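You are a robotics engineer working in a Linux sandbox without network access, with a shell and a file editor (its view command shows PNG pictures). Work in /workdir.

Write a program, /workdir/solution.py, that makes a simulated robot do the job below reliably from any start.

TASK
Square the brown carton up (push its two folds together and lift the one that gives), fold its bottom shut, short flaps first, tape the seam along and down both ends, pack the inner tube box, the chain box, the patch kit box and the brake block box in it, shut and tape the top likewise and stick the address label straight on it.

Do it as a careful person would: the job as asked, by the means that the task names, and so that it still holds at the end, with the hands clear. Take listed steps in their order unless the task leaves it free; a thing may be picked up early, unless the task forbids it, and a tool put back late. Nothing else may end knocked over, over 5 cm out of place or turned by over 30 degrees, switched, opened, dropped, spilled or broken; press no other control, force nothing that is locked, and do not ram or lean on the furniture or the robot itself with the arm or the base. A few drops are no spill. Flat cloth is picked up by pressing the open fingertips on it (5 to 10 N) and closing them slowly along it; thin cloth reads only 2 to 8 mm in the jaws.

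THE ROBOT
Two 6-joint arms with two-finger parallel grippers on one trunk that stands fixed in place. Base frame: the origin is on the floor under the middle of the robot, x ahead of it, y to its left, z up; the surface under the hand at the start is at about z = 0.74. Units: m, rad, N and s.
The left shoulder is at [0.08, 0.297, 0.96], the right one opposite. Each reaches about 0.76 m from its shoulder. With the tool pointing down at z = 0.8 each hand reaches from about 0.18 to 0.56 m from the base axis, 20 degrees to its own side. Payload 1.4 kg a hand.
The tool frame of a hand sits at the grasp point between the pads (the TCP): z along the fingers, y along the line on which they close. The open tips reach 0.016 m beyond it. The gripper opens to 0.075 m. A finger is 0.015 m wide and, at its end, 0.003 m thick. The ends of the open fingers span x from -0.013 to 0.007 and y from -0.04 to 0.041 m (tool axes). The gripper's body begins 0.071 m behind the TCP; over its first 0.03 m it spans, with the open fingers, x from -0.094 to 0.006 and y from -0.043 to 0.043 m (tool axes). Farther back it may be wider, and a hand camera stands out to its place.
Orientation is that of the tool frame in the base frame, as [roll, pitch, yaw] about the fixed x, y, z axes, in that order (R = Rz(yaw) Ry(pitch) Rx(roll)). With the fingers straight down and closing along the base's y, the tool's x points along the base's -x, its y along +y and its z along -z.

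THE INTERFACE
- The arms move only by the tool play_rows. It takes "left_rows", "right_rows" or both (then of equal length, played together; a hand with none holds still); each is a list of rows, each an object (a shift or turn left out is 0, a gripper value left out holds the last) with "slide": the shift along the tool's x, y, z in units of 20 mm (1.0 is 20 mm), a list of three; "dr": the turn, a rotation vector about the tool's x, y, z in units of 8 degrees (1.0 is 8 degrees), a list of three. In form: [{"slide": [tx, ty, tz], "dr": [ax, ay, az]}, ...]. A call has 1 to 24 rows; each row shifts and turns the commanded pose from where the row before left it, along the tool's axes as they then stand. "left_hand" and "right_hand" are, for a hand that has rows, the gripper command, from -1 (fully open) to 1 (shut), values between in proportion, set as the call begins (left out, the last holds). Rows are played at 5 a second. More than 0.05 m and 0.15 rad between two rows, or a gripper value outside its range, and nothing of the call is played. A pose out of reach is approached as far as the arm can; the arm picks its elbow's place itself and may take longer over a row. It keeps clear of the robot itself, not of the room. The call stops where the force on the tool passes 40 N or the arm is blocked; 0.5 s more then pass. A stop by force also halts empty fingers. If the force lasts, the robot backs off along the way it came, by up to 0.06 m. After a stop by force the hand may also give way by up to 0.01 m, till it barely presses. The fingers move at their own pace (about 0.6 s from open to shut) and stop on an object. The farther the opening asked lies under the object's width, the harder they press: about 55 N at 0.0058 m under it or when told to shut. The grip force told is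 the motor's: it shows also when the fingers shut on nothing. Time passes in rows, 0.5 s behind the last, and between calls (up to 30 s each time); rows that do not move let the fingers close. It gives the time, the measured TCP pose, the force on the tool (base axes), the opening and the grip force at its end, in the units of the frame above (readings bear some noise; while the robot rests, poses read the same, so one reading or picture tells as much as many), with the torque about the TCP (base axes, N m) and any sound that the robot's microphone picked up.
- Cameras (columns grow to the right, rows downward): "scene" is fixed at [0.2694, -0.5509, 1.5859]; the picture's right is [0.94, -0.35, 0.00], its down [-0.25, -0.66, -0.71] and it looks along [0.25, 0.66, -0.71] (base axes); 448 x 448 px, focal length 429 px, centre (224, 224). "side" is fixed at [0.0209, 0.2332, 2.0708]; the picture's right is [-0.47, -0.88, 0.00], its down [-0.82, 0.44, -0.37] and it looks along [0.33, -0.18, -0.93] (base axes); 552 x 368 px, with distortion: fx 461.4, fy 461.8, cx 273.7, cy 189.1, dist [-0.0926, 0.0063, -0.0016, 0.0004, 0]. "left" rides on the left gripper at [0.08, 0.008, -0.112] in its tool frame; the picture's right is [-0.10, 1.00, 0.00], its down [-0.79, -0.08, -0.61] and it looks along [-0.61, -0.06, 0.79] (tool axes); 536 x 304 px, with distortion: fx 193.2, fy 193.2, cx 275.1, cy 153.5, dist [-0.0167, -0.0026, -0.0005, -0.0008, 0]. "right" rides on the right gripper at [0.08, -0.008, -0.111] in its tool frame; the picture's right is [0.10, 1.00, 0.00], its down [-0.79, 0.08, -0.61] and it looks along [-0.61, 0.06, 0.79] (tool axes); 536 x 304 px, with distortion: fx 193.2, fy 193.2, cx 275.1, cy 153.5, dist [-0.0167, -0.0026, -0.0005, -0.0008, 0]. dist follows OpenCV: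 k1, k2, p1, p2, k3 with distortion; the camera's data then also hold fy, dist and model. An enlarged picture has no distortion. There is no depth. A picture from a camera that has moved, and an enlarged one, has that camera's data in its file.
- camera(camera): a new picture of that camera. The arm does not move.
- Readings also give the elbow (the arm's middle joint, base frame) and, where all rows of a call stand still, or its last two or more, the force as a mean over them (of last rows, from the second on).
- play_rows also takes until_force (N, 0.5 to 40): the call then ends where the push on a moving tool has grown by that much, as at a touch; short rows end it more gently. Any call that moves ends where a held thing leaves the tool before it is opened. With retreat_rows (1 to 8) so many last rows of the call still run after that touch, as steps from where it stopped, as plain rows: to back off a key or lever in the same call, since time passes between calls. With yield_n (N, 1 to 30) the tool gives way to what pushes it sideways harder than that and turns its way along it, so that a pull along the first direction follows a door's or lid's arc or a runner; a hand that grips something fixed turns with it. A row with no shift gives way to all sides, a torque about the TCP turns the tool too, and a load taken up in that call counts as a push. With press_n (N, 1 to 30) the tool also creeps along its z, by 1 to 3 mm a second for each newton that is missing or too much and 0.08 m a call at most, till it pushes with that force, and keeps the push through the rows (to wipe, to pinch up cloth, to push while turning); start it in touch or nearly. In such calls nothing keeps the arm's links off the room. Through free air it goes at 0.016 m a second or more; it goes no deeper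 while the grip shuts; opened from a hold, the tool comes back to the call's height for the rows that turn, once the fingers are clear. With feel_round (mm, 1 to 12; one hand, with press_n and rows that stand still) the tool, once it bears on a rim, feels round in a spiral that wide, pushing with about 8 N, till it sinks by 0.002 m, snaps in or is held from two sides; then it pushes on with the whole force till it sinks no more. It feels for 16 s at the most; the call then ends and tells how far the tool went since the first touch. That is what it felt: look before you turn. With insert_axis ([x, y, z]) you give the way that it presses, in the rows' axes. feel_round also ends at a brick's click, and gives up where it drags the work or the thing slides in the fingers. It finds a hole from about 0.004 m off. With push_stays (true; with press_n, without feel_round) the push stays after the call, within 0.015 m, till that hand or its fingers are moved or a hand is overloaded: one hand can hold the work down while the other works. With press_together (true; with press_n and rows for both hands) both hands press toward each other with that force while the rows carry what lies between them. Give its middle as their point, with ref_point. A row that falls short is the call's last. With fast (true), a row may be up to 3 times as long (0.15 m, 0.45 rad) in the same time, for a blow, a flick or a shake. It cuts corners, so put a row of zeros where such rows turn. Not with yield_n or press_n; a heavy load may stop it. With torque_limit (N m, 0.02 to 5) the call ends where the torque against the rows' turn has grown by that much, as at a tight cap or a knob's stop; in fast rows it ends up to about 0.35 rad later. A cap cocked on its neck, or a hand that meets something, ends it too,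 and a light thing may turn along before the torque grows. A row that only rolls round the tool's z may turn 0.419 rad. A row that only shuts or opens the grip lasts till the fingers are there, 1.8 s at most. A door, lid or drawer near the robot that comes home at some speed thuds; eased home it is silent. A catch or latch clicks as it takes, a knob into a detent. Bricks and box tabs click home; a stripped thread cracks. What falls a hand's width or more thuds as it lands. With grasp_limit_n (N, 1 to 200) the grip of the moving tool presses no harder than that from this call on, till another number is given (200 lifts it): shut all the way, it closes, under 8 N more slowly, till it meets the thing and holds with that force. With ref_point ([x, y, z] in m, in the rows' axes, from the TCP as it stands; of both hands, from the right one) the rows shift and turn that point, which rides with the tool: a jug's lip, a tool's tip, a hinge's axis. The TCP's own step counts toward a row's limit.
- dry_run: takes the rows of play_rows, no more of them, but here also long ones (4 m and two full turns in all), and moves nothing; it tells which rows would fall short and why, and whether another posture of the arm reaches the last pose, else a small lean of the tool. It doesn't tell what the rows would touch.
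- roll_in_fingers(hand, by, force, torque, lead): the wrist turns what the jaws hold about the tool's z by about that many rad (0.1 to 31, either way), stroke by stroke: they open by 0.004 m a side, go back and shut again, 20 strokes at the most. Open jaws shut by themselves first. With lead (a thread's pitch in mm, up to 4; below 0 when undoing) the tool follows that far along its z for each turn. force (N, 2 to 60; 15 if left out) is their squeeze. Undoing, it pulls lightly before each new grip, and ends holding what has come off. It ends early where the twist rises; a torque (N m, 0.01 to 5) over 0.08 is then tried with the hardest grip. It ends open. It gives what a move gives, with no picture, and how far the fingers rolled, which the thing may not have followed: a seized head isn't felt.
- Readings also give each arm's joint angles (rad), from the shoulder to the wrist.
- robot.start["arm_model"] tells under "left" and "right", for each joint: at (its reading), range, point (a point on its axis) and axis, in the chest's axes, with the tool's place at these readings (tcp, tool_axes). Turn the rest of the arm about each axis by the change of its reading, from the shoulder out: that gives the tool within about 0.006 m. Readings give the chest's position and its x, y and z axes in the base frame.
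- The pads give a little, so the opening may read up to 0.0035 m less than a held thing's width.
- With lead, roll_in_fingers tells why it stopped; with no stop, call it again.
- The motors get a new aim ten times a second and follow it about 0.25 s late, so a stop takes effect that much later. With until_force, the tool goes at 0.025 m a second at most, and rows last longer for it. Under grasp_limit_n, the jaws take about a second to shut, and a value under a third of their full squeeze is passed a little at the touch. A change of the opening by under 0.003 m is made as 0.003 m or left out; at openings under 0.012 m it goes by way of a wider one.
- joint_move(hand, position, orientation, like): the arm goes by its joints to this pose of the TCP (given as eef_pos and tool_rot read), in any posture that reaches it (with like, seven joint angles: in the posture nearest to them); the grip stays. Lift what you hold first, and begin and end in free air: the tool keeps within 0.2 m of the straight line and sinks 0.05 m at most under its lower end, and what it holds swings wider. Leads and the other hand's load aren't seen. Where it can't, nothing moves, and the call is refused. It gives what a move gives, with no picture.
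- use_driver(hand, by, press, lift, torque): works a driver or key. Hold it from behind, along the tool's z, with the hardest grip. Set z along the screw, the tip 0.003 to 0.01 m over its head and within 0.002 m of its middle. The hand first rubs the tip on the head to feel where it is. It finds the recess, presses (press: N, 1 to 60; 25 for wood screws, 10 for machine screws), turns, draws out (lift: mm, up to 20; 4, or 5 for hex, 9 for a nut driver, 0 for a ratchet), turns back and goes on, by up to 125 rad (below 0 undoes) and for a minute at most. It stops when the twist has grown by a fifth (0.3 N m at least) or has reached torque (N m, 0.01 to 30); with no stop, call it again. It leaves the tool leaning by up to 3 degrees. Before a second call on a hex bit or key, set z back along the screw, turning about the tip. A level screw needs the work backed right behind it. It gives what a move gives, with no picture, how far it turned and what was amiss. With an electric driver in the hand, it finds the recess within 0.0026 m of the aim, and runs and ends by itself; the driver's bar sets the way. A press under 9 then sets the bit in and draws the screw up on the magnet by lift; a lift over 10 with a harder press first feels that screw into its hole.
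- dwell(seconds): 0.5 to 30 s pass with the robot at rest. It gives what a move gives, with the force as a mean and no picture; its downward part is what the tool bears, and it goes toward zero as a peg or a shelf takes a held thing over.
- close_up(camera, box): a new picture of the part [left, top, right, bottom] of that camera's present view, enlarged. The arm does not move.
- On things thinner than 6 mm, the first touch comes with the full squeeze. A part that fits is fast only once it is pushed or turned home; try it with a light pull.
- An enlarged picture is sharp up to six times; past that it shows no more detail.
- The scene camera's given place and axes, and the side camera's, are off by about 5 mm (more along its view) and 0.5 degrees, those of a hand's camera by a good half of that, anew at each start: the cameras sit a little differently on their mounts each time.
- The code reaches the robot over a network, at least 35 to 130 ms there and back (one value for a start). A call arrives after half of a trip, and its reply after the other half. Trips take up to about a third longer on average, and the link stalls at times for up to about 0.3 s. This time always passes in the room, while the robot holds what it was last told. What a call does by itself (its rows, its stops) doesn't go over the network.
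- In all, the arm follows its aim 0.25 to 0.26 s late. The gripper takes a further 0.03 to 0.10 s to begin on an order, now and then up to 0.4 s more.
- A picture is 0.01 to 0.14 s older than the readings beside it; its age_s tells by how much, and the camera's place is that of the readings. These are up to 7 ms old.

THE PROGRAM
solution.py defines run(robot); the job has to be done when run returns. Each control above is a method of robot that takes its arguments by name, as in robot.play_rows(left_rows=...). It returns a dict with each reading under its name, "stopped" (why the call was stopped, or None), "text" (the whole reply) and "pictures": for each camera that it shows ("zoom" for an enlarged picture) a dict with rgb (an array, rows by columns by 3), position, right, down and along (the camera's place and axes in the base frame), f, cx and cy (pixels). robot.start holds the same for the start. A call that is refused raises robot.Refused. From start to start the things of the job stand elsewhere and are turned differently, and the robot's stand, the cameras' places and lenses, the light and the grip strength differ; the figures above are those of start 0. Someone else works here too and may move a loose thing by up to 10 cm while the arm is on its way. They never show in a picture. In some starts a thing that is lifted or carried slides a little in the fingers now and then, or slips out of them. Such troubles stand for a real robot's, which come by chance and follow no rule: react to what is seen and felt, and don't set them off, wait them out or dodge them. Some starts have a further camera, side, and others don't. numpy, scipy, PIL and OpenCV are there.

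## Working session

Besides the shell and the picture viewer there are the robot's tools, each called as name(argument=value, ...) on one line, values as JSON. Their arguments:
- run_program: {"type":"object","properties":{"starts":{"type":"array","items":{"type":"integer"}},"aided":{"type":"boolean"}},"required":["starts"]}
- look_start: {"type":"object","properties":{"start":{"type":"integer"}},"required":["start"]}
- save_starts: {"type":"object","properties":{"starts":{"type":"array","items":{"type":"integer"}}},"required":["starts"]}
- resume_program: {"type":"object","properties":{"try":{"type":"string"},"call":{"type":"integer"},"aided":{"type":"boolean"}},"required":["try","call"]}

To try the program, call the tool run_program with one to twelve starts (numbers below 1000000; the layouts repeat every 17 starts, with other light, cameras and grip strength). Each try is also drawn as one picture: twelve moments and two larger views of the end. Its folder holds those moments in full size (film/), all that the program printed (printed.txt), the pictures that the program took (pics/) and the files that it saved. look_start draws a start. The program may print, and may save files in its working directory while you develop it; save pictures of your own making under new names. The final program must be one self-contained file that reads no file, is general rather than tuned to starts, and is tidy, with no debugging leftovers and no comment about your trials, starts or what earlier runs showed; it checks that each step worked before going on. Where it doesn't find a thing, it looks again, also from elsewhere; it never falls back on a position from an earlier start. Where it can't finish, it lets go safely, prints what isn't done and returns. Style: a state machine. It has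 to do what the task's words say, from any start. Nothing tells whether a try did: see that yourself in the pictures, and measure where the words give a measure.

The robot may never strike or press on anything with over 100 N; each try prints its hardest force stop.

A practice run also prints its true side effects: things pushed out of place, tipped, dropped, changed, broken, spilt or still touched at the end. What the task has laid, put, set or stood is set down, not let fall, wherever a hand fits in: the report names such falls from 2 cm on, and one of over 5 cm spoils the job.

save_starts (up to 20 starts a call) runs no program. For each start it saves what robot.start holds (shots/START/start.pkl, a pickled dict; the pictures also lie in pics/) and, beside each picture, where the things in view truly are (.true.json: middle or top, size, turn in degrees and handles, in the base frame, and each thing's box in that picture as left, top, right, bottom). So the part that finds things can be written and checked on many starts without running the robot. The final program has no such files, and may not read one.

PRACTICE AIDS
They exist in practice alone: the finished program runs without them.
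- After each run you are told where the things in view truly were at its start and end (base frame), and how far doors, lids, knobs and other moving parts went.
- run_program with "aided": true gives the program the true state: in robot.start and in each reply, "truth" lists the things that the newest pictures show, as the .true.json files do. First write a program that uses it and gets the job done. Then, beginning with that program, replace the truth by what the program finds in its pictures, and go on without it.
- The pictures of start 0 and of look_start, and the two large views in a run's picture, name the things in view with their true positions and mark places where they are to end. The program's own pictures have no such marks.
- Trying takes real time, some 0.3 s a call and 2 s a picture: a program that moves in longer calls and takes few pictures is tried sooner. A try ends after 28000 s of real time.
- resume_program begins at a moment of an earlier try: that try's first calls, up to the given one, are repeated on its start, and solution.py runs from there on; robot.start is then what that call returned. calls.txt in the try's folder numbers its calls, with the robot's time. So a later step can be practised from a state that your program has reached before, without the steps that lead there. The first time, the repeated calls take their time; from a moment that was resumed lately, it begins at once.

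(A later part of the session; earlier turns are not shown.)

```bash
cd /workdir; sed -n 1,420p src/60_steps.py
```

```text
# ---------------------------------------------------------------- the job

Held = namedtuple('Held', 'name hold home')
FOLD_RISES = (0, 0.0015, -0.001, 0.0025, -0.002)    # heights at which the right fold is tried, from its middle
CREEP = 0.02    # how far the flat carton goes to the left as it is opened
SQUARE = 68     # the corner angle from which the carton can be stood up
TRACKS = (0, 0.007, -0.007)     # how far beside the seam the roller is aimed, in turn, until the tape takes
TRIES = 12      # how often a state may come round without the job getting on


def grip_for(name):
    """How hard a thing is gripped, in N."""
    return 15 if name in SLOTS else 200


class Job:
    """The state machine. Each state is a method that does one step, checks it, and gives the next state."""

    def __init__(self, robot):
        self.hands = Hands(robot)
        self.left, self.right = self.hands.arms
        self.world = World()
        self.eyes = Eyes(self.hands, self.world)
        self.held = {}              # by arm
        self.gun_home = None        # where the gun lay before it was taken
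        self.gun_ready = None       # where it was laid for taping
        self.intended = []          # the pose that the carton is being carried to
        self.shifts = 0             # how often it has been shifted since it was last tipped
        self.rises = cycle(FOLD_RISES)
        self.seam = None            # the aim with which the left hand holds the long flaps down
        self.track = 0              # how far beside the seam the roller is aimed
        self.passes = Counter()     # how often each end has been gone over with the gun
        self.first = None           # the long flap that is to be folded first
        self.pinching = {}          # by arm, the side of the long flap that is between its jaws
        self.taped = set()
        self.unpacked = list(SLOTS)
        self.label_spot = None      # where on the lid the label was laid
        self.labelled = False
        self.doubts = []            # what has been left although it was not seen to be right

    def run(self):
        state, visits = self.survey, Counter()
        while state:
            key = state, len(self.taped), len(self.unpacked)
            visits[key] += 1
            state = self.attempt(state if visits[key] <= TRIES else self.finish)

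    def attempt(self, state):
        try:
            return state()
        except Trouble as trouble:
            print(f'{state.__name__}: {trouble}')
            return self.retrieve_gun if self.seam and isinstance(trouble, Slip) else self.take_stock

    def survey(self):
        self.eyes.survey()
        return self.lay_gun_ready

    def take_stock(self):
        """After trouble: let go, look at everything anew, and tell from that which step is due."""
        world, eyes = self.world, self.eyes
        if not eyes.surveyed:
            return self.survey
        self.seam = None
        self.let_go(self.hands.arms, keep='label')
        pictures = eyes.look_round(world.carton.centre, world.everything() + sprung_back(world.carton).blocks(), 2)
        eyes.seek('carton', [world.carton, *self.intended, sprung_back(world.carton)], pictures)
        self.intended = []
        for name in [name for name in ('gun', *SLOTS) if name in world.things]:
            if world.carton.holds(eyes.seek(name, [world.things[name]], pictures, TUMBLED).centre) and name in SLOTS:
                self.note_packed(name)
        if TOP not in self.taped and not self.gun_is_ready():
            return self.lay_gun_ready
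        return self.step_due()

    def step_due(self):
        carton, end = self.world.carton, self.end_in_work()
        if not carton.upper_end():
            return self.stand_up if carton.corner > SQUARE else self.square_up if carton.corner > 12 else self.open_up
        if carton.upper_end() != end:
            return self.lay_on_side
        if self.held:
            within_reach = laying_plan(self.world, self.hands.arms, carton, self.held[self.left].hold)[1] < TIGHT
            return self.lay_label if within_reach else self.draw_carton
        if end not in self.taped and carton.is_shut():
            return self.check_tape
        if carton.is_askew() or not self.workable(carton):
            return self.true_up if carton.is_loose() else self.stand_up
        if end == TOP and self.unpacked:
            return self.pack
        if end not in self.taped:
            return self.fold_again if min(carton.flaps[side, end] for side in SHORT_SIDES) > 78 else self.fold_short_flaps
        return self.return_gun if self.gun_home else self.press_label if self.label_spot else self.take_label

    def finish(self):
        try:
            self.let_go(self.hands.arms)
        except Trouble as trouble:
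            print(f'letting go: {trouble}')
        undone = [f'shutting and taping the {name}' for end, name in ((BOTTOM, 'bottom'), (TOP, 'top')) if end not in self.taped]
        undone += [f'packing the {name}' for name in self.unpacked]
        undone += ['putting the tape gun back'] * bool(self.gun_home) + ['sticking the label on'] * (not self.labelled)
        print('Not done: ' + ', '.join(undone + self.doubts) if undone + self.doubts else 'Done.')

    # ---- what the states share

    def end_in_work(self):
        return TOP if BOTTOM in self.taped else BOTTOM

    def limit(self):
        """The cost from which work is put off until the carton stands better; a tight fit will do if shifting does not help."""
        return TIGHT if self.shifts < 2 else UNFIT

    def work_on(self, carton):
        return work_left(self.world, self.hands.arms, carton, self.unpacked * (carton.upper_end() == TOP), TOP in self.taped)

    def workable(self, carton, limit=None):
        return strain(self.work_on(carton)) < (limit or self.limit())

    def approach(self, name, plan, opening, parts=alone):
        """Bring hands to the first of their planned aims; give them all, fitted to a last look at the thing.

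        If that look shows the thing, or the parts of it that are to be gripped, somewhere else, the aims are planned anew.
        """
        thing = self.world.things[name]
        for _ in range(4):
            paths = plan(thing)
            for arm, path in paths.items():
                self.hands.travel(arm, path[0], self.world.everything(), opening)
            self.hands.settle(*paths)
            before, thing = thing, self.eyes.find(name)
            if max(map(apart, parts(before), parts(thing))) < 0.012:
                return [[carried(aim, before, thing) for aim in path] for path in paths.values()]
        raise Trouble(f'the {name} does not stay where it was seen')

    def stand_back(self, *arms):
        """Take hands up and out of the way; one that the other bars goes after it."""
        for arm in arms[:-1]:
            with suppress(Trouble):
                self.hands.travel(arm, arm.raised(), self.world.everything())
        for arm in arms[::-1]:
            self.hands.travel(arm, arm.raised(), self.world.everything())

    def note_held(self, arm, name, hold, home):
        self.held[arm] = Held(name, hold, home)
        arm.load(hold, *load_of(name, home))

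    def note_gripped(self, arm, name, at):
        thing = self.world.things.pop(name)
        self.note_held(arm, name, carried(arm.measured(at), thing, ORIGIN), thing)

    def note_laid(self, arm, pose):
        self.world.things[self.held.pop(arm).name] = pose
        arm.unload()

    def check_hold(self, arm):
        """The hold that a hand now has on its thing, which may have slid in the fingers."""
        name, hold, home = self.held[arm]
        arm.unload()
        self.note_held(arm, name, self.eyes.find_held(arm, name, hold, home), home)
        return self.held[arm].hold

    def release(self, arm, way, goal, play):
        """Take the held thing along a way and down onto its goal, open the jaws by some play, and come back."""
        hands = self.hands
        for aim in way:
            hands.move({arm: aim}, step=0.015)
            hands.settle(arm)
        depth = hands.feel_ahead(arm, -UP, 1.2 * FEEL_FROM, FEEL_FROM / 5)
        self.note_laid(arm, goal)
        hands.move({arm: shifted(way[-1], -depth * UP, -1.5 * UP)}, step=0.005)
        hands.grip(arm, min(OPEN, hands.width(arm) + play))
        hands.move({arm: way[::-1]}, step=0.015)

    def put_down(self, arm, goal, height=0.07):
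        """Lay the held thing on the table, coming down from this height."""
        hands, world, (name, hold, _) = self.hands, self.world, self.held[arm]
        hands.travel(arm, shifted(placed(hold, goal), height * UP), world.everything())
        aim = placed(self.check_hold(arm), goal)
        way = [shifted(aim, above * UP) for above in (height, FEEL_FROM)]
        self.release(arm, best_of([(way, way_cost(arm, way, world.all_but()))], f'put the {name} down'), goal, 0.024)
        hands.move({arm: shifted(aim, 0.08 * UP)})
        return self.eyes.find(name)

    def way_back(self, arm):
        """The aims that take a hand out of the open carton, or ease one that is close to something back along its fingers."""
        here, carton = arm.measured(TIP), self.world.things.get('carton')
        if carton and self.unpacked and carton.holds(here.point):
            return [aim for aim in way_in(arm, here, carton.floor())[::-1] if aim.point[2] >= here.point[2]]
        if carton and clearance(*arm.spheres(arm.true_joints(arm.read)), self.world.everything()) < 0.015:
            away = 0.015 * unit(here.point - carton.centre) + 0.01 * UP - 0.035 * here.axes[:, 2] * (arm not in self.held)
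            return [here, shifted(here, away)]
        return [arm.aim]

    def let_go(self, arms, keep=None):
        """Draw hands off whatever they touch, lay down what they hold, and raise them."""
        hands, world = self.hands, self.world
        for arm, (name, hold, home) in list(self.held.items()):
            if name != 'label' and hands.grip(arm, 0, grip_for(name)) < 0.012:
                fallen = pose_held(arm, hold, home)
                self.note_laid(arm, home._replace(centre=vec(*fallen.centre[:2], home.centre[2]),
                                                  axes=turn(UP, bearing(fallen.axes[:, 0]))))
        for arm in arms:
            if arm not in self.held and hands.bites(arm):
                hands.grip(arm, min(OPEN, hands.width(arm) + 0.018))
        with suppress(Trouble):     # together, lest what is squeezed between the hands springs away
            hands.move({arm: arm.aim if arm in self.pinching else self.way_back(arm) for arm in arms}, step=0.01)
        for arm in [arm for arm in arms if arm in self.pinching]:
            with suppress(Trouble):
                self.ease_off(arm)
        self.stand_back(*[arm for arm in arms if arm not in self.held])
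        for arm, (name, hold, home) in list(self.held.items()):
            if name != 'label':
                self.put_down(arm, free_place(world, arm, name, hold, home))
            elif name != keep:
                hands.travel(arm, label_aim(home, hold, *LABEL_DOWN[0]), world.everything())
                self.release(arm, [label_aim(home, hold, *place) for place in LABEL_DOWN[:-1]], home, 0.008)
            self.stand_back(arm)
        hands.caution = 0.0

    # ---- the gun

    def take_gun(self, holds, costs):
        """Grip the gun by the best of some holds, given what each costs in the work that follows."""
        def plan(gun):
            aim = placed(best_of(zip(holds, costs + gun_costs(self.world, self.right, gun, holds)), 'take the gun'), gun)
            return {self.right: [shifted(aim, 0.07 * UP), aim]}

        way, = self.approach('gun', plan, GUN_JAWS)
        self.hands.move({self.right: way}, step=0.015)
        self.hands.settle(self.right)
        if not 0.017 < self.hands.grip(self.right, 0) < 0.027:
            raise Trouble('the jaws missed the handle of the gun')
        self.gun_home = self.gun_home or self.world.things['gun']
        self.note_gripped(self.right, 'gun', ZERO)

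    def move_gun(self, goal):
        """Lift the gun a little and lay it down nearby; tell how far from its goal it comes to lie."""
        self.take_gun(GUN_HOLDS, np.arange(len(GUN_HOLDS)) / 4 + gun_costs(self.world, self.right, goal, GUN_HOLDS))
        self.hands.move({self.right: shifted(self.right.aim, 0.03 * UP)}, step=0.012)
        return apart(self.put_down(self.right, goal, 0.03), goal)

    def gun_is_ready(self):
        return self.gun_ready and apart(self.world.things['gun'], self.gun_ready) < 0.03

    def lay_gun_ready(self):
        if self.move_gun(gun_aside(self.world, self.right, self.world.things['gun'])) > 0.04:
            raise Trouble('the gun does not lie where it was laid')
        self.gun_ready = self.world.things['gun']
        return self.tape if self.seam else self.step_due()

    def retrieve_gun(self):
        """Get the gun ready to be gripped anew, while the left hand goes on holding the seam."""
        self.hands.move({self.left: self.seam}, step=0.008)
        self.let_go([self.right])
        gun = self.world.things['gun']
        self.eyes.seek('gun', [gun], self.eyes.look_round(gun.centre, self.world.everything(), 2), TUMBLED)
        return self.tape if self.gun_is_ready() else self.lay_gun_ready

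    def return_gun(self):
        if self.move_gun(self.gun_home) > 0.03:
            raise Trouble('the gun is not back in its place')
        self.gun_home = None
        return self.take_label

    # ---- squaring up

    def slide_flat(self):
        """Press the carton flat and slide it, if need be, to where both hands get at its folds; tell if it fell short."""
        world, arms, carton = self.world, self.hands.arms, self.world.carton
        options = []
        for ahead, left, part in zip(*grid(np.arange(-0.12, 0.13, 0.03), np.arange(-0.18, 0.1, 0.03), (0, 0.5, 1))):
            pose = carton.changed(carton.centre + vec(ahead, left, 0),
                                  turn(UP, part * (90 - bearing(carton.along()))) @ carton.axes)
            way = apart(pose, carton)
            options.append((pose, 400 * (pose.centre[0] - WORK_SPOT[0]) ** 2 + 10 * way + 2 * (way > 0.003)))

        def rate(pose):
            cost = fold_spot(world, arms, opened(pose, 2), CREEP)[1]
            return pose, cost + (cost < UNFIT and squaring_plan(world, arms, opened(slid_along(pose, CREEP), 28))[1] / 2)

        goal = best_of([search(options, rate, 3, None)], 'reach the folds')
        if apart(goal, carton) <= 0.003:
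            return False

        def plan(lying):
            flat, rise = opened(lying, 2), WIDTH * np.sin(lying.corner * DEG)
            return {arm: best_of([drag_plan(arm, flat.centre + 0.13 * arm.side * flat.along() + 0.005 * UP, flat, opened(goal, 2),
                                            world.clutter(), 5, rise * (0.75 - arm.side / 4))], 'slide the carton') for arm in arms}

        self.hands.move(dict(zip(arms, self.approach('carton', plan, 0))), step=0.012)
        return apart(self.eyes.find('carton', goal), goal) > 0.005

    def squeeze_folds(self):
        """Feel for the two folds, push them together and lift the right one; tell whether the carton opened."""
        hands, world, left, right = self.hands, self.world, self.left, self.right
        spot, backs, heights = None, dict.fromkeys(hands.arms, 0.012), dict.fromkeys(hands.arms, 0)

        def plan(flat):
            nonlocal spot
            spot = best_of([fold_spot(world, hands.arms, flat)], 'reach the folds')
            return {arm: [fold_aim(arm, flat, spot, 2, 0, backs[arm], 0.03)] for arm in hands.arms}

        def on_fold(arm, corner, squeeze, back=0.0, above=0.0):
            aim = fold_aim(arm, carton, spot, corner, squeeze, backs[arm] + back, heights[arm] + above)
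            return aim._replace(force=aim.force - 3 * UP * (arm is left and not above))

        def on_folds(*moments):
            return {arm: [on_fold(arm, *moment) for moment in moments] for arm in hands.arms}

        self.approach('carton', plan, 0)
        carton = world.carton
        heights = hands.feel_table({arm: on_fold(arm, 0, 0) for arm in hands.arms})
        heights[right] += next(self.rises)
        hands.move({left: on_fold(left, 2, 0), right: on_fold(right, 2, 0, -0.008, 0.001)}, step=0.005)
        hands.settle(right, within=0.001)
        backs[right] -= 0.008 + hands.feel_ahead(right, carton.along(), 0.04, 0.002)
        if backs[right] < -0.032:
            raise Trouble('the fingertips did not meet the folds')
        hands.move({right: on_fold(right, 2, 0, 0.002)})
        hands.settle(right, within=0.0007, tries=4)
        hands.move(on_folds((2, 0, -0.001), (2, 3), (2, 19)), step=0.006)
        hands.move(on_folds((14, 19)), step=0.004)
        pushed = slid_along(carton, backs[left])
        if self.eyes.find('carton', opened(pushed, 14), tilted(opened(pushed, 2), 5), opened(pushed, 2)).corner < 7:
            hands.move(on_folds((2, 19), (2, 0, 0.01, 0.012), (2, 0, 0.012, 0.03)), step=0.008)
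            self.eyes.find('carton', opened(pushed, 2))
            return False
        hands.move(on_folds(*[(angle, max(3, 190 / angle)) for angle in np.linspace(14, 90, 9)]), step=0.008)
        hands.move(on_folds(*[(angle, 1) for angle in range(80, 20, -10)], (27, 0, 0.03, 0.004)), step=0.012)
        return self.eyes.find('carton', opened(pushed, 27)).corner > 12

    def open_up(self):
        """Open the flat carton at its folds, which have to be met to a millimetre or two."""
        for _ in range(3):
            if not self.slide_flat():
                break
        if not any(self.squeeze_folds() for _ in range(2)):
            raise Trouble('neither fold gives')
        return self.square_up

    def square_up(self):
        """Take the opened carton well past square, for it springs back by some fifty degrees."""
        hands, world, left, right, square = self.hands, self.world, self.left, self.right, None

        def plan(carton):
            nonlocal square
            ways, square = best_of([squaring_plan(world, hands.arms, carton)], 'reach the folds')
            return ways

        if squaring_plan(world, hands.arms, world.carton)[1] >= 4 * TIGHT:
            self.slide_flat()
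            return self.step_due()
        stopping, pushing = self.approach('carton', plan, 0)
        hands.grip(right, ASTRIDE)
        self.intended = [square]
        hands.move({left: stopping[:10], right: pushing[:10]}, step=0.008)
        hands.move({left: stopping[10:]}, step=0.015)
        hands.move({right: pushing[10:13]}, step=0.008)
        hands.move({right: pushing[13:]}, step=0.006)
        if self.eyes.find('carton', square, opened(square, 50)).corner < SQUARE:
            raise Trouble('the carton does not stay square')
        return self.stand_up

    # ---- turning the carton

    def carry(self, goal, tip=0):
        """Squeeze the carton between the fingertips, tip it about its long axis, and set it down at a goal."""
        hands, world = self.hands, self.world

        def plan(carton):
            return {arm: best_of([squeeze_plan(world, arm, tipping(carton, goal, tip))], 'turn the carton')
                    for arm in hands.arms}

        paths = dict(zip(hands.arms, self.approach('carton', plan, 0)))
        if world.carton.corner < SQUARE:
            raise Trouble('the carton has not stayed square')
        self.intended = [tipping(world.carton, goal, tip)[-1].resting()]
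        self.shifts = 0 if tip else self.shifts + 1
        hands.move({arm: path[:3] for arm, path in paths.items()}, step=0.005)
        hands.move({arm: path[3:-3] for arm, path in paths.items()}, step=0.01)
        hands.move({arm: path[-3:] for arm, path in paths.items()}, step=0.006)
        return self.eyes.find('carton', *self.intended, world.carton.toward(goal, 1))

    def places(self, carton):
        """Poses on the table that have room for this carton, each with a cost for lying far from the best."""
        course = WORK_COURSE + carton.course() - carton.squared().course()
        poses = [carton.at(WORK_SPOT + 0.02 * vec(ahead, left), course + more)
                 for ahead, left, more in product(range(-3, 6), range(-3, 4), (-4, 0, 4))]
        return [(pose, 40 * norm(pose.centre[:2] - WORK_SPOT) + 0.15 * abs(pose.course() - course))
                for pose in poses if self.world.has_room_for(pose, 0.02)]

    def work_place(self, carton, cost_of_getting):
        """The best of the places to which this carton can be got and where the next work can be done on it."""
        def rate(pose):
            return pose, strain([lambda: cost_of_getting(pose)] + self.work_on(pose))

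        return best_of([search(self.places(carton), rate, 0)], 'work on the carton')

    def lay_on_side(self):
        """Tip the standing carton onto a wall, where it can then be stood on its other end."""
        world, arms, carton = self.world, self.hands.arms, self.world.carton

        def rate(option):
            pose, tip = option
            return option, (carrying_cost(world, arms, carton, pose, tip)
                            + carrying_cost(world, arms, pose, pose.tipped(tip), tip))

        options = [((pose, tip), cost) for tip in (90, -90) for pose, cost in self.places(carton.tipped(tip))]
        if self.carry(*best_of([search(options, rate, 6)], 'turn the carton')).upper_end():
            raise Trouble('the carton did not lie down')
        return self.stand_up

    def stand_up(self):
        """Stand the carton with the right end up, at a place where the next work can be done on it."""
        world, carton, tip = self.world, self.world.carton, tip_for(self.world.carton, self.end_in_work())
        goal = self.work_place(carton.tipped(tip), lambda pose: carrying_cost(world, self.hands.arms, carton, pose, tip))
        if self.carry(goal, tip).upper_end() != self.end_in_work():
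            raise Trouble('the carton does not stand as it should')
        return self.step_due()
```

```bash
cd /workdir; sed -n 420,800p src/60_steps.py
```

```text
        return self.step_due()

    def true_up(self):
        """Take the standing tube by its short flaps, and draw it square and to a place where it can be shut."""
        hands, world = self.hands, self.world
        goal = self.work_place(world.carton.squared(), lambda pose: truing_plan(world, hands.arms, world.carton, pose)[1])
        ways = self.approach('carton', lambda carton: best_of([truing_plan(world, hands.arms, carton, goal)], 'square the carton'),
                             0.034, lambda carton: carton.upper_flaps(SHORT_SIDES))
        paths = dict(zip(hands.arms, ways))
        hands.move({arm: path[:2] for arm, path in paths.items()}, step=0.012)
        if min(hands.grip(arm, 0) for arm in paths) < 0.0012:
            raise Trouble('the jaws missed a flap')
        self.intended = [goal]
        self.shifts += 1
        hands.move({arm: path[2:-1] for arm, path in paths.items()}, step=0.008)
        hands.move({}, grip=dict.fromkeys(paths, 0.025), rest=3)
        hands.move({arm: path[-1] for arm, path in paths.items()})
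        self.eyes.find('carton', goal)
        return self.step_due()

    # ---- shutting an end

    def fold_short_flaps(self):
        """Fold both short flaps in at once, then let the left jaws hold both down."""
        hands, world, left, right = self.hands, self.world, self.left, self.right
        side, end = world.carton.left_side(), world.carton.upper_end()

        def plan(carton):
            if not self.workable(carton, UNFIT):
                raise Trouble('the carton cannot be shut where it stands')
            self.first = min(LONG_SIDES, key=lambda first: shutting_cost(world, left, right, carton, first))
            spanning = swept(left, span_plan(world, left, carton.squared(), self.first)[0][-1:], OPEN)
            return {left: best_of([short_flap_plan(world, left, carton, side)], 'fold a flap'),
                    right: best_of([short_flap_plan(world, right, carton, 2 - side, spanning)], 'fold a flap')}

        left_way, right_way = self.approach('carton', plan, 0)
        hands.move({left: left_way[:4], right: right_way[:4]}, step=0.008)
        if self.eyes.find('carton', world.carton.bent(SHORT_SIDES, world.carton.flaps[side, end] + 18)).is_askew():
            hands.move({left: left_way[2::-1], right: right_way[2::-1]}, step=0.008)
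            raise Trouble('the carton has gone askew')
        hands.move({left: left_way[4:], right: right_way[4:]}, step=0.008)
        hands.move({left: left_way[-3:3:-1]})
        carton = self.eyes.confirm(world.carton.squared().bent([side], 60).bent([2 - side], 102), 0.035)
        span = best_of([span_plan(world, left, carton, self.first)], 'hold the short flaps')
        hands.travel(left, span[0], world.everything(), OPEN)
        hands.settle(left)
        hands.move({left: span}, step=0.008)
        hands.draw_off(right, 0.03 * UP - 0.07 * right.aim.axes[:, 2])
        carton = self.eyes.confirm(carton.bent(SHORT_SIDES, 95))
        if min(carton.flaps[k, end] for k in SHORT_SIDES) < 80:
            raise Trouble('a short flap sprang up')
        return self.fold_long_flaps

    def pinch(self, arm, side, plan):
        """Take a long flap between the jaws; give the aims that bend it."""
        others = self.hands.spheres_of_other(arm)
        way, = self.approach('carton', lambda carton: {arm: best_of([plan(self.world, arm, carton, side, others)], 'bend a flap')},
                             0.034, lambda carton: carton.upper_flaps([side]))
        self.hands.move({arm: way[:2]}, step=0.012)
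        if self.hands.grip(arm, 0) < 0.0012:
            raise Trouble('the jaws missed a flap')
        self.pinching[arm] = side
        return way[2:]

    def ease_off(self, arm):
        """Go back with a pinched flap to where it rests, and only then draw the jaws off it."""
        carton, side = self.world.carton, self.pinching.pop(arm)
        angle = np.arcsin(abs(arm.aim.axes[2, 1])) / DEG
        bent, resting = (carton.flap(side, carton.upper_end(), part * angle) for part in (1, SET))
        self.hands.move({arm: carried(arm.aim, bent, resting)}, step=0.008)
        self.hands.grip(arm, 0.025)
        self.hands.draw_off(arm, 0.05 * resting.axes[:, 2])

    def fold_long_flaps(self):
        """Bend the long flaps in; the right jaws bend the first over the held short ones, and keep hold of it."""
        hands, world, left, right = self.hands, self.world, self.left, self.right
        first, second, end = self.first, 4 - self.first, world.carton.upper_end()
        way = self.pinch(right, first, first_bend_plan)
        hands.move({right: way[:-2]}, step=0.008)
        if left.aim.force.any():
            hands.draw_off(left, 0.1 * UP + 0.01 * world.carton.wall(second).axes[:, 0])
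        hands.move({right: way[-1]}, step=0.008)
        self.eyes.find('carton', world.carton.bent([first], FIRST_BEND).bent(SHORT_SIDES, 88))
        way = self.pinch(left, second, second_bend_plan)
        hands.move({left: way[:-2]}, step=0.008)
        self.ease_off(left)
        self.eyes.find('carton', world.carton.bent([second], 30))
        return self.hold_seam

    def fold_again(self):
        """Go on from long flaps that have been let go of."""
        carton = self.world.carton
        if carton.is_shut(47):
            return self.hold_seam
        self.first = min(LONG_SIDES, key=lambda first: long_flaps_cost(self.world, *self.hands.arms, carton, first))
        return self.fold_long_flaps

    def hold_seam(self):
        """Press both long flaps down with the left jaws, which take the first one over from the right."""
        hands, world, left, right = self.hands, self.world, self.left, self.right
        carton = world.carton
        taping = swept(with_gun(right, TAPING_HOLDS[3]), [roller_aim(TAPING_HOLDS[3], carton.lid(), *TAPE_OVER[-1])])
        way, openings = best_of([seam_plan(world, left, carton, hands.spheres_of_other(left), taping)], 'hold the seam')
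        hands.travel(left, way[0], world.everything(), openings[0])
        hands.settle(left)
        for i, (aim, opening) in enumerate(zip(way[1:], openings[1:])):
            if i == 4 and self.pinching.pop(right, None):
                hands.grip(right, 0.022)
                hands.move({right: slip_off_plan(world, right, carton, right.aim)[0]}, step=0.01)
            hands.move({left: aim}, step=0.008, grip={left: opening})
        shortfall = (left.measured(left.aim.at).point - left.aim.point)[2]
        if shortfall > 0.01 or not self.eyes.find('carton', carton.bent(range(4), 90)).is_shut():
            raise Trouble('the long flaps did not go down')
        self.seam = left.aim
        return self.tape

    def rolling(self, *places):
        """The aims that put the gun's roller at places on the carton."""
        lid = self.world.carton.lid()
        lid = lid._replace(centre=lid.centre + self.track * lid.axes[:, 1])
        return [roller_aim(self.held[self.right].hold, lid, *place) for place in places]

    def roll(self, places, shift=ZERO):
        """Take the roller through places, shifted in the lid's frame; give where in that frame it has come to."""
        lid, right = self.world.carton.lid(), self.right
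        self.hands.move({right: [shifted(aim, lid.axes @ shift, aim.force) for aim in self.rolling(*places)]}, step=0.007)
        return (right.measured(right.aim.at).point - lid.centre) @ lid.axes

    def taping_slope(self):
        return best_of([taping_plan(self.world, *self.hands.arms, self.world.carton.lid(), [self.held[self.right].hold])],
                       'tape the seam')[1]

    def start_tape(self, track):
        """Roll up the right end wall and along half of the seam; tell by the sound whether the tape took."""
        hands, self.track = self.hands, track
        hands.move({self.right: self.rolling(TAPE_BEFORE)}, step=0.012)
        hands.settle(self.right)
        hands.listen()
        wall = self.roll(TAPE_UP)[0]
        if abs(wall + WALL_RUN) > 0.015:
            raise Trouble('the roller did not meet the end wall')
        if 'rip' not in hands.listen():
            return False
        if not any(self.roll([place])[0] > wall + 0.016 for place in TAPE_CLIMB) or self.roll(TAPE_OVER)[0] < -0.04:
            raise Trouble('the roller did not get over the edge')
        sounds = hands.listen()
        if 'rip' in sounds and 'snap' not in sounds:
            return True
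        self.roll(TAPE_BACK)
        return False

    def tape(self):
        """Take the gun and start the tape, while the left hand holds the seam."""
        hands, world, left, right = self.hands, self.world, self.left, self.right
        costs = vec(*[taping_plan(world, left, right, world.carton.lid(), [hold])[1] for hold in TAPING_HOLDS])
        self.take_gun(TAPING_HOLDS, costs + 0.1 * np.minimum(maximum_filter1d(costs, 3), TIGHT))    # the hold may come out askew
        gripped = self.held[right]
        hands.move({right: shifted(right.aim, 0.08 * UP)}, step=0.015)
        self.approach('carton', lambda carton: {right: self.rolling(TAPE_BEFORE)}, None)
        if slip_between(gripped.hold, self.check_hold(right)) > SLIP:
            raise Slip('the gun has slid in the fingers')
        self.note_held(right, *gripped)     # while nothing has slid, this is truer than what the picture tells
        self.taping_slope()
        if not any(map(self.start_tape, np.roll(TRACKS, -self.passes[world.carton.upper_end()]))):
            raise Trouble('the tape does not take')
        return self.tape_far_end

    def tape_far_end(self):
        """Roll on along the seam and down the left end wall, where the left hand braces the carton, and tear the tape off."""
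        hands, world, left, right = self.hands, self.world, self.left, self.right
        carton, slope, self.seam = world.carton, self.taping_slope(), None
        hands.move({left: shifted(left.aim, ZERO)}, step=0.012)
        hands.draw_off(left, 0.03 * UP + 0.05 * carton.along(), 0.012)
        if not self.eyes.confirm(carton).is_shut():
            raise Trouble('the carton did not stay shut')
        self.stand_back(left)
        felt = np.clip(self.roll(tape_along(slope))[2] - ROLLER_RADIUS, -0.01, 0.008) * UP
        (over, brace), = self.approach('carton', lambda carton: {left: best_of([brace_plan(
            world, left, carton.lid(), swept(right, self.rolling(*tape_braced(slope))))], 'brace the carton')}, 0)
        hands.move({left: [shifted(brace, ZERO), brace]}, step=0.006)
        hands.listen()
        self.roll(tape_to_edge(slope)[1:], felt)
        if 'rip' not in hands.listen():
            self.roll(tape_to_edge(slope), felt - 0.005 * UP)
        self.roll(tape_round(slope)[:1], felt)
        if all(self.roll(tape_round(slope, beyond)[1:], felt)[2] > felt[2] for beyond in (0.008, 0.016, 0.026)):
            raise Trouble('the roller did not get over the edge')
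        if self.roll(tape_down(slope), felt)[2] > felt[2] - 0.03:
            raise Trouble('the roller did not get down the end wall')
        self.passes[carton.upper_end()] += 1
        hands.move({left: [shifted(brace, ZERO), over]}, step=0.01)
        self.stand_back(left)
        hands.move({right: self.rolling(*TAPE_OFF)}, step=0.015)
        self.put_down(right, self.held[right].home)
        return self.check_tape

    def check_tape(self):
        """See that the tape runs along the seam and down both end walls; else go over it again."""
        world, eyes = self.world, self.eyes
        self.stand_back(*self.hands.arms)
        carton = eyes.find('carton')
        shows = eyes.tape_shows()
        if shows[TAPE_FACES[:, 2] > 0].mean() < 0.15:
            world.things['carton'] = sprung_back(carton)
            eyes.find('carton')
            return self.step_due()
        if not shows.all():
            if self.passes[carton.upper_end()] < len(TRACKS):
                return self.hold_seam if self.workable(carton) else self.stand_up
            self.doubts.append('taping a seam without a gap')
        self.taped.add(carton.upper_end())
        world.things['carton'] = carton.bent(range(4), 90).changed(corner=90)
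        return self.return_gun if TOP in self.taped else self.lay_on_side

    # ---- packing

    def note_packed(self, name):
        del self.world.things[name]
        self.unpacked.remove(name)

    def take_box(self, name):
        """Grip a box and lift it; give the arm, and the place on the table that the box goes to, if any."""
        hands, world, half = self.hands, self.world, self.world.things[name].half
        arm = place = None

        def plan(box):
            nonlocal arm, place
            arm, hold, place = best_of([pack_plan(world, hands.arms, name)], f'pack the {name}')
            self.stand_back(hands.other(arm))
            return {arm: [shifted(placed(hold, box), 0.05 * UP), placed(hold, box)]}

        way, = self.approach(name, plan, jaws_for(world.things[name]))
        hands.move({arm: way}, step=0.012)
        hands.settle(arm)
        lying, on_edge = np.abs(hands.grip(arm, 0, grip_for(name)) + 0.001 - 2 * half[1:]) < 0.005
        if on_edge:
            world.roll_over(name)
            raise Trouble(f'the {name} has rolled over')
        if not lying:
            raise Trouble(f'the jaws missed the {name}')
        self.note_gripped(arm, name, TIP)
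        hands.move({arm: shifted(arm.aim, 0.05 * UP)}, step=0.015)
        return arm, place

    def fetch_box(self):
        """Draw the next box out from where the jaws cannot get at it."""
        hands, name = self.hands, self.unpacked[0]
        arm = goal = None

        def plan(box):
            nonlocal arm, goal
            arm, way, goal = best_of([fetch_plan(self.world, hands.arms, arm, name) for arm in hands.arms], f'fetch the {name}')
            self.stand_back(hands.other(arm))
            return {arm: way}

        way, = self.approach(name, plan, 0)
        hands.move({arm: way}, step=0.008)
        if apart(self.world.things[name], self.eyes.find(name, goal)) < 0.015:
            raise Trouble(f'the {name} did not come along')
        self.eyes.confirm(self.world.carton)
        return self.pack

    def pack(self):
        """Lay the next box in the carton, or else where the hand that packs it can get at it."""
        world, name = self.world, self.unpacked[0]
        inside = slot_costs(world, packer_of(self.hands.arms, name), world.carton, name).min()
        if inside >= self.limit():
            return self.stand_up
        if pack_plan(world, self.hands.arms, name)[1] >= inside + TIGHT:
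            return self.fetch_box
        arm, place = self.take_box(name)
        if place:
            self.put_down(arm, place)
            return self.pack

        def slot():
            way_round = turn(UP, 180 * (self.held[arm].hold.axes[0, 0] * arm.side < 0))
            return moved(world.slots[name]._replace(axes=way_round), ORIGIN, world.carton.floor())

        def plan(carton):
            hold = self.held[arm].hold
            way = way_in(arm, placed(hold, slot()), carton.floor())
            return {arm: best_of([(way, slot_costs(world, arm, carton, name, stack([hold]), 0.004)[0])], f'pack the {name}')}

        self.approach('carton', plan, None)
        self.check_hold(arm)
        self.release(arm, plan(world.carton)[arm][:-1], slot(), 0.011)
        if not self.eyes.find('carton').holds(self.eyes.find(name).centre):
            raise Trouble(f'the {name} is not in the carton')
        self.note_packed(name)
        self.stand_back(arm)
        return self.pack if self.unpacked else self.step_due()

    # ---- the label

    def take_label(self):
        """Pinch the end of the label that stands out of the feeder, and draw the label off."""
        hands, world, left, hold = self.hands, self.world, self.left, None

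        def plan(label):
            nonlocal hold
            hold, way = best_of([peeling_plan(world, hands.arms, world.carton)], 'take the label')
            return {left: way}

        def pinched(aim):
            hands.move({left: aim}, grip={left: 0.014}, rest=2)
            with suppress(Trouble):     # the first touch on so thin a thing may trip the force stop
                hands.grip(left, 0)
            return hands.grip(left, 0) < 0.001

        self.stand_back(self.right)
        if not self.workable(self.eyes.find('carton')):
            return self.stand_up
        way, = self.approach('label', plan, 0.025)
        hands.move({left: way[:2]}, step=0.008)
        hands.settle(left)
        if not any(pinched(shifted(way[1], -back * world.things['label'].axes[:, 0])) for back in (0, 0.004, 0.008)):
            raise Trouble('the jaws caught the lip of the feeder')
        self.note_held(left, 'label', hold, world.things.pop('label'))
        hands.move({left: way[2]}, step=0.006)
        home = self.held[left].home
        if self.eyes.sight('label', [home], self.eyes.glance(home.centre, 0.12), ZERO).trusted():
            self.note_laid(left, home)
            raise Trouble('the label stayed in the feeder')
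        return self.lay_label

    def draw_carton(self):
        """With the label in the left hand, draw the carton by its lid to where the label can be laid."""
        hands, world, hold = self.hands, self.world, self.held[self.left].hold
        poses = [world.carton.at(vec(x, y), world.carton.course()) for x, y in
                 zip(*grid(np.arange(0.28, 0.52, 0.03), np.arange(-0.24, 0.1, 0.04)))]
        goal = best_of([(pose, laying_plan(world, hands.arms, pose, hold)[1] + UNFIT * (not world.has_room_for(pose)))
                        for pose in poses], 'lay the label')
        way, = self.approach('carton', lambda carton: {self.right: best_of(
            [drag_plan(self.right, carton.lid().centre, carton, goal, world.clutter(), 10)], 'draw the carton')}, 0)
        hands.move({self.right: way}, step=0.008)
        self.eyes.find('carton', goal)
        self.stand_back(self.right)
        return self.lay_label

    def lay_label(self):
        """Lay the label on the lid, hanging end first, and let go of it while the other hand holds that end down."""
        hands, world, left, right = self.hands, self.world, self.left, self.right
        way, = self.approach('carton', lambda carton: {left: best_of(
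            [laying_plan(world, hands.arms, carton, self.held[left].hold)], 'lay the label')}, None)
        hands.move({left: way[:1]})
        hands.settle(left)
        hands.move({left: way[1:5]}, step=0.005)
        left.unload()
        dab = best_of([dab_plan(world, right, label_place(world.carton), 0.035, hands.spheres_of_other(right))], 'press the label')
        hands.travel(right, dab[0], world.everything(), 0)
        hands.settle(right)
        hands.move({right: dab[1:3]}, step=0.006)
        hands.move({left: way[5]}, grip={left: 0.008}, rest=2)
        del self.held[left]
        self.label_spot = moved(label_place(world.carton), world.carton.lid(), ORIGIN)
        hands.move({left: way[6]}, step=0.006)
        hands.move({left: way[7]})
        hands.move({right: dab[3:]}, step=0.01)
        return self.press_label

    def press_label(self):
        """Press the label on from end to end, and see that it lies straight."""
        hands, world, right = self.hands, self.world, self.right

        def label():
            return moved(self.label_spot, ORIGIN, world.carton.lid())

        self.stand_back(self.left)
        for along in (0.038, 0, -0.038):
            way, = self.approach('carton', lambda carton: {right: best_of([dab_plan(world, right, label(), along)], 'press the label')}, 0)
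            hands.move({right: way}, step=0.008)
        seen = self.eyes.find('label', label())
        del world.things['label']
        self.labelled = abs(wrap(bearing(seen.axes[:, 0]) - world.carton.course(), 180)) < 8
        return self.finish


def run(robot):
    Job(robot).run()
```

```bash
cd /workdir; cat src/30_plan.py; grep -n "WORK_SPOT\|WORK_COURSE" src/*.py
```

```text
# ---------------------------------------------------------------- posture planning

def clearance(centres, radii, blocks, others=None):
    """The least gap, less each block's margin, from a stack of sphere sets to blocks and other spheres."""
    least = np.full(centres.shape[:-2], 1.0)
    flat = centres.reshape(-1, 3).astype(np.float32)
    for block in blocks:
        outside = np.abs((flat - np.float32(block.centre)) @ np.float32(block.axes)) - np.float32(block.half)
        x, y, z = outside.T
        gap = np.sqrt(np.maximum(x, 0) ** 2 + np.maximum(y, 0) ** 2 + np.maximum(z, 0) ** 2)
        gap += np.minimum(np.maximum(np.maximum(x, y), z), 0)
        least = np.minimum(least, (gap.reshape(centres.shape[:-1]) - radii).min(-1) - block.margin)
    if others is not None:
        places, sizes = np.float32(others[0]), np.float32(others[1])
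        square = dot(flat, flat)[:, None] - 2 * flat @ places.T + dot(places, places)
        gap = (np.sqrt(np.maximum(square, 0)) - sizes).min(-1)
        least = np.minimum(least, (gap.reshape(centres.shape[:-1]) - radii).min(-1))
    return least


def room_of(arm, q, command, blocks, others, opening=None):
    """An arm's clearance as it truly stands, and as the robot reckons it from its commands."""
    true, radii = arm.spheres(q, opening)
    told = arm.spheres(command, opening)[0] - arm.shift
    return np.minimum(clearance(true, radii, blocks, others and (others.true, others.radii + 0.01)),
                      clearance(told, radii, TRUNK, others and (others.told, others.radii + 0.015)))


def all_attitudes():
    """Tool frames spread over every direction from straight down to a little over level."""
    frames = []
    for lean in range(0, 106, 15):
        count = max(1, round(24 * np.sin(lean * DEG)))
        toward, roll = grid(np.arange(count) * 360 / count, np.arange(0, 360, 20))
        frames.append(turn(UP, toward) @ turn(LEFT, -lean) @ turn(UP, roll) @ DOWN)
    return np.concatenate(frames)


ATTITUDES = all_attitudes()
STEEP = ATTITUDES[ATTITUDES[:, 2, 2] < -0.85]
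TIGHT = 50.0    # a plan that costs this much leaves no room for error, and is only taken for want of a better one
UNFIT = 5000.0  # one that costs this much breaks a joint stop or runs into something

Sweep = namedtuple('Sweep', 'true told radii')
Stage = namedtuple('Stage', 'aims blocks cost others', defaults=(0.0, None))
Stage.__doc__ = 'One waypoint: a stack of aims to choose from, the obstacles then, and a cost for each aim.'


def touch_aims(point, direction, attitudes=ATTITUDES, force=0.0):
    """Aims that put the leading corner of the shut fingertips on a point, pushing along a direction."""
    corner = TIP_CORNERS[np.argmax(direction @ attitudes @ TIP_CORNERS.T, -1)]
    return Aim(point, attitudes, corner, force * direction)


def placed(aims, frame):
    """Aims that are given in a thing's own frame, in the base frame."""
    return Aim(frame.centre + aims.point @ frame.axes.T, frame.axes @ aims.axes, aims.at, aims.force @ frame.axes.T)


def carried(aim, old, new):
    """An aim that has gone along with a thing from its old pose to its new one."""
    return placed(Aim((aim.point - old.centre) @ old.axes, old.axes.T @ aim.axes, aim.at, aim.force @ old.axes), new)


def pick(aims, index):
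    count = max(len(aims.axes) if aims.axes.ndim == 3 else 1, len(np.atleast_2d(aims.point)))
    return Aim(*(np.broadcast_to(part, (count,) + shape)[index]
                 for part, shape in zip(aims, ((3,), (3, 3), (3,), (3,)))))


def stack(aims):
    return Aim(*map(np.array, zip(*aims)))


def sweep_of(arm, q, command, opening=None):
    (true, radii), (told, _) = arm.spheres(q, opening), arm.spheres(command, opening)
    return Sweep(true.reshape(-1, 3), told.reshape(-1, 3) - arm.shift, np.resize(radii, true.size // 3))


def swept(arm, aims, opening=None):
    """The spheres of an arm at all these aims together."""
    return sweep_of(arm, arm.solve(stack(aims)), arm.command_for(stack(aims)), opening)


def posture_costs(arm, stage, opening=None):
    """The joints for each aim of a stage, and a cost that grows near stops and obstacles."""
    q, command = np.atleast_2d(arm.solve(stage.aims), arm.command_for(stage.aims))
    slack = joint_slack(command)
    cost = 15 * np.maximum(0.3 - slack, 0) ** 2 + TIGHT * (slack < 0.03) + UNFIT * (slack < 0) + stage.cost
    worth = np.argsort(cost)[:max(20, np.sum(cost < UNFIT))]
    gap = np.full(len(q), -0.05)
    gap[worth] = room_of(arm, q[worth], command[worth], stage.blocks, stage.others, opening)
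    return q, cost + 4000 * np.maximum(0.015 - gap, 0) ** 2 + TIGHT * (gap < 0) + UNFIT * (gap < -0.006)


def way_cost(arm, aims, blocks, opening=None, others=None):
    costs = posture_costs(arm, Stage(stack(aims), blocks, 0, others), opening)[1]
    return costs.max() + costs.mean()


def choose(arm, stages, opening=None, rigid=False):
    """The cheapest smooth run of aims, one from each stage (if rigid, the same one), and its cost."""
    solved = [posture_costs(arm, stage, opening) for stage in stages]
    if rigid:
        costs = np.array(np.broadcast_arrays(*(cost for _, cost in solved)))
        total = costs.max(0) + costs.mean(0)
        return [pick(stage.aims, total.argmin()) for stage in stages], total.min()
    kept = [np.argsort(cost)[:400] for _, cost in solved]
    total, came_from = solved[0][1][kept[0]], []
    for i in range(1, len(stages)):
        before, after = solved[i - 1][0][kept[i - 1]], solved[i][0][kept[i]]
        change = dot(before, before)[:, None] - 2 * before @ after.T + dot(after, after)
        options = total[:, None] + 3 * change + 6 * change ** 2
        came_from.append(options.argmin(0))
        total = options.min(0) + solved[i][1][kept[i]]
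    route = [total.argmin()]
    for links in came_from[::-1]:
        route.insert(0, links[route[0]])
    return [pick(stage.aims, keep[i]) for stage, keep, i in zip(stages, kept, route)], total.min()


def cheapest(plans):
    return min(plans, key=lambda pair: pair[1])


def best_of(plans, what):
    """The cheapest of some (plan, cost) pairs, provided that it can be carried out."""
    plan, cost = cheapest(plans)
    if cost >= UNFIT:
        raise Trouble(f'no posture serves to {what}')
    return plan


def search(options, rate, enough, most=30):
    """Rate (option, cost) pairs further, cheapest first, until one adds little enough; give the best pair."""
    best = (None, np.inf)
    for option, cost in sorted(options, key=lambda pair: pair[1])[:most]:
        if best[1] <= cost + enough or best[0] and cost >= UNFIT:
            break
        plan, more = rate(option)
        best = cheapest([best, (plan, cost + more)])
    return best


def find_route(arm, start, goal, blocks, others):
    """Joint vectors that lead through free air from one posture to another, as far from things as they can."""
    def room(q):
        return room_of(arm, q, q - arm.offset, blocks, others)

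    def length(a, b):
        return norm((b - a) * LEVERS)

    def free(a, b, count=13):
        """Whether the straight way in joint space keeps its distance; less will do near an end that has less."""
        a, b = np.broadcast_arrays(a, b)
        part, span = np.linspace(0, 1, count), length(a, b)[..., None]
        gaps = room(a[..., None, :] + (b - a)[..., None, :] * part[:, None])
        needed = [np.maximum(gap + 0.06 * away, np.minimum(gap + 0.3 * away, 0.004)) - 0.002
                  for gap, away in ((gaps[..., :1], span * part), (gaps[..., -1:], span * (1 - part)))]
        return np.all(gaps >= np.minimum(distance, np.minimum(*needed)), -1)

    def routes(spread):
        yield [goal]
        stops = start + (goal - start) * random.beta(0.6, 0.6, (500, 1)) + random.normal(0, spread, (500, 6)) / LEVERS
        stops = stops[(joint_slack(arm.reading_for(stops)) > 0.1) & (length(stops, arm.solve(arm.aim_of(stops))) < 1e-6)]
        stops = stops[(room(stops) > distance + 0.008) & (stops[:, 1:4].sum(1) > 0.3)][:150]
        stops = stops[np.argsort(length(start, stops) + length(stops, goal))]
        firsts, lasts = free(start, stops), free(stops, goal)
        yield from ([stop, goal] for stop in stops[firsts & lasts])
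        seconds = stops[lasts][:25]
        for first in stops[firsts][:12]:
            yield from ([first, second, goal] for second in seconds[free(first, seconds)][:3])

    random = np.random.default_rng(0)
    for distance, spread in [*product((0.026, 0.012), (0.03, 0.07, 0.14)), (0.012, 0.22)]:
        for route in routes(spread):
            if all(free(a, b, 3 + int(length(a, b) / 0.003)) for a, b in zip([start] + route, route)):
                return route
    raise Trouble(f'the {arm.name} arm has no free way')


src/35_holds.py:4:WORK_SPOT, WORK_COURSE = vec(0.385, -0.09), 88      # where both hands get best at the standing carton
src/35_holds.py:112:        return (ways, square), cost + min(carrying_cost(world, arms, square, square.at(WORK_SPOT, WORK_COURSE), tip), 20 * TIGHT) / 4
src/60_steps.py:276:            options.append((pose, 400 * (pose.centre[0] - WORK_SPOT[0]) ** 2 + 10 * way + 2 * (way > 0.003)))
src/60_steps.py:387:        course = WORK_COURSE + carton.course() - carton.squared().course()
src/60_steps.py:388:        poses = [carton.at(WORK_SPOT + 0.02 * vec(ahead, left), course + more)
src/60_steps.py:390:        return [(pose, 40 * norm(pose.centre[:2] - WORK_SPOT) + 0.15 * abs(pose.course() - course))
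```

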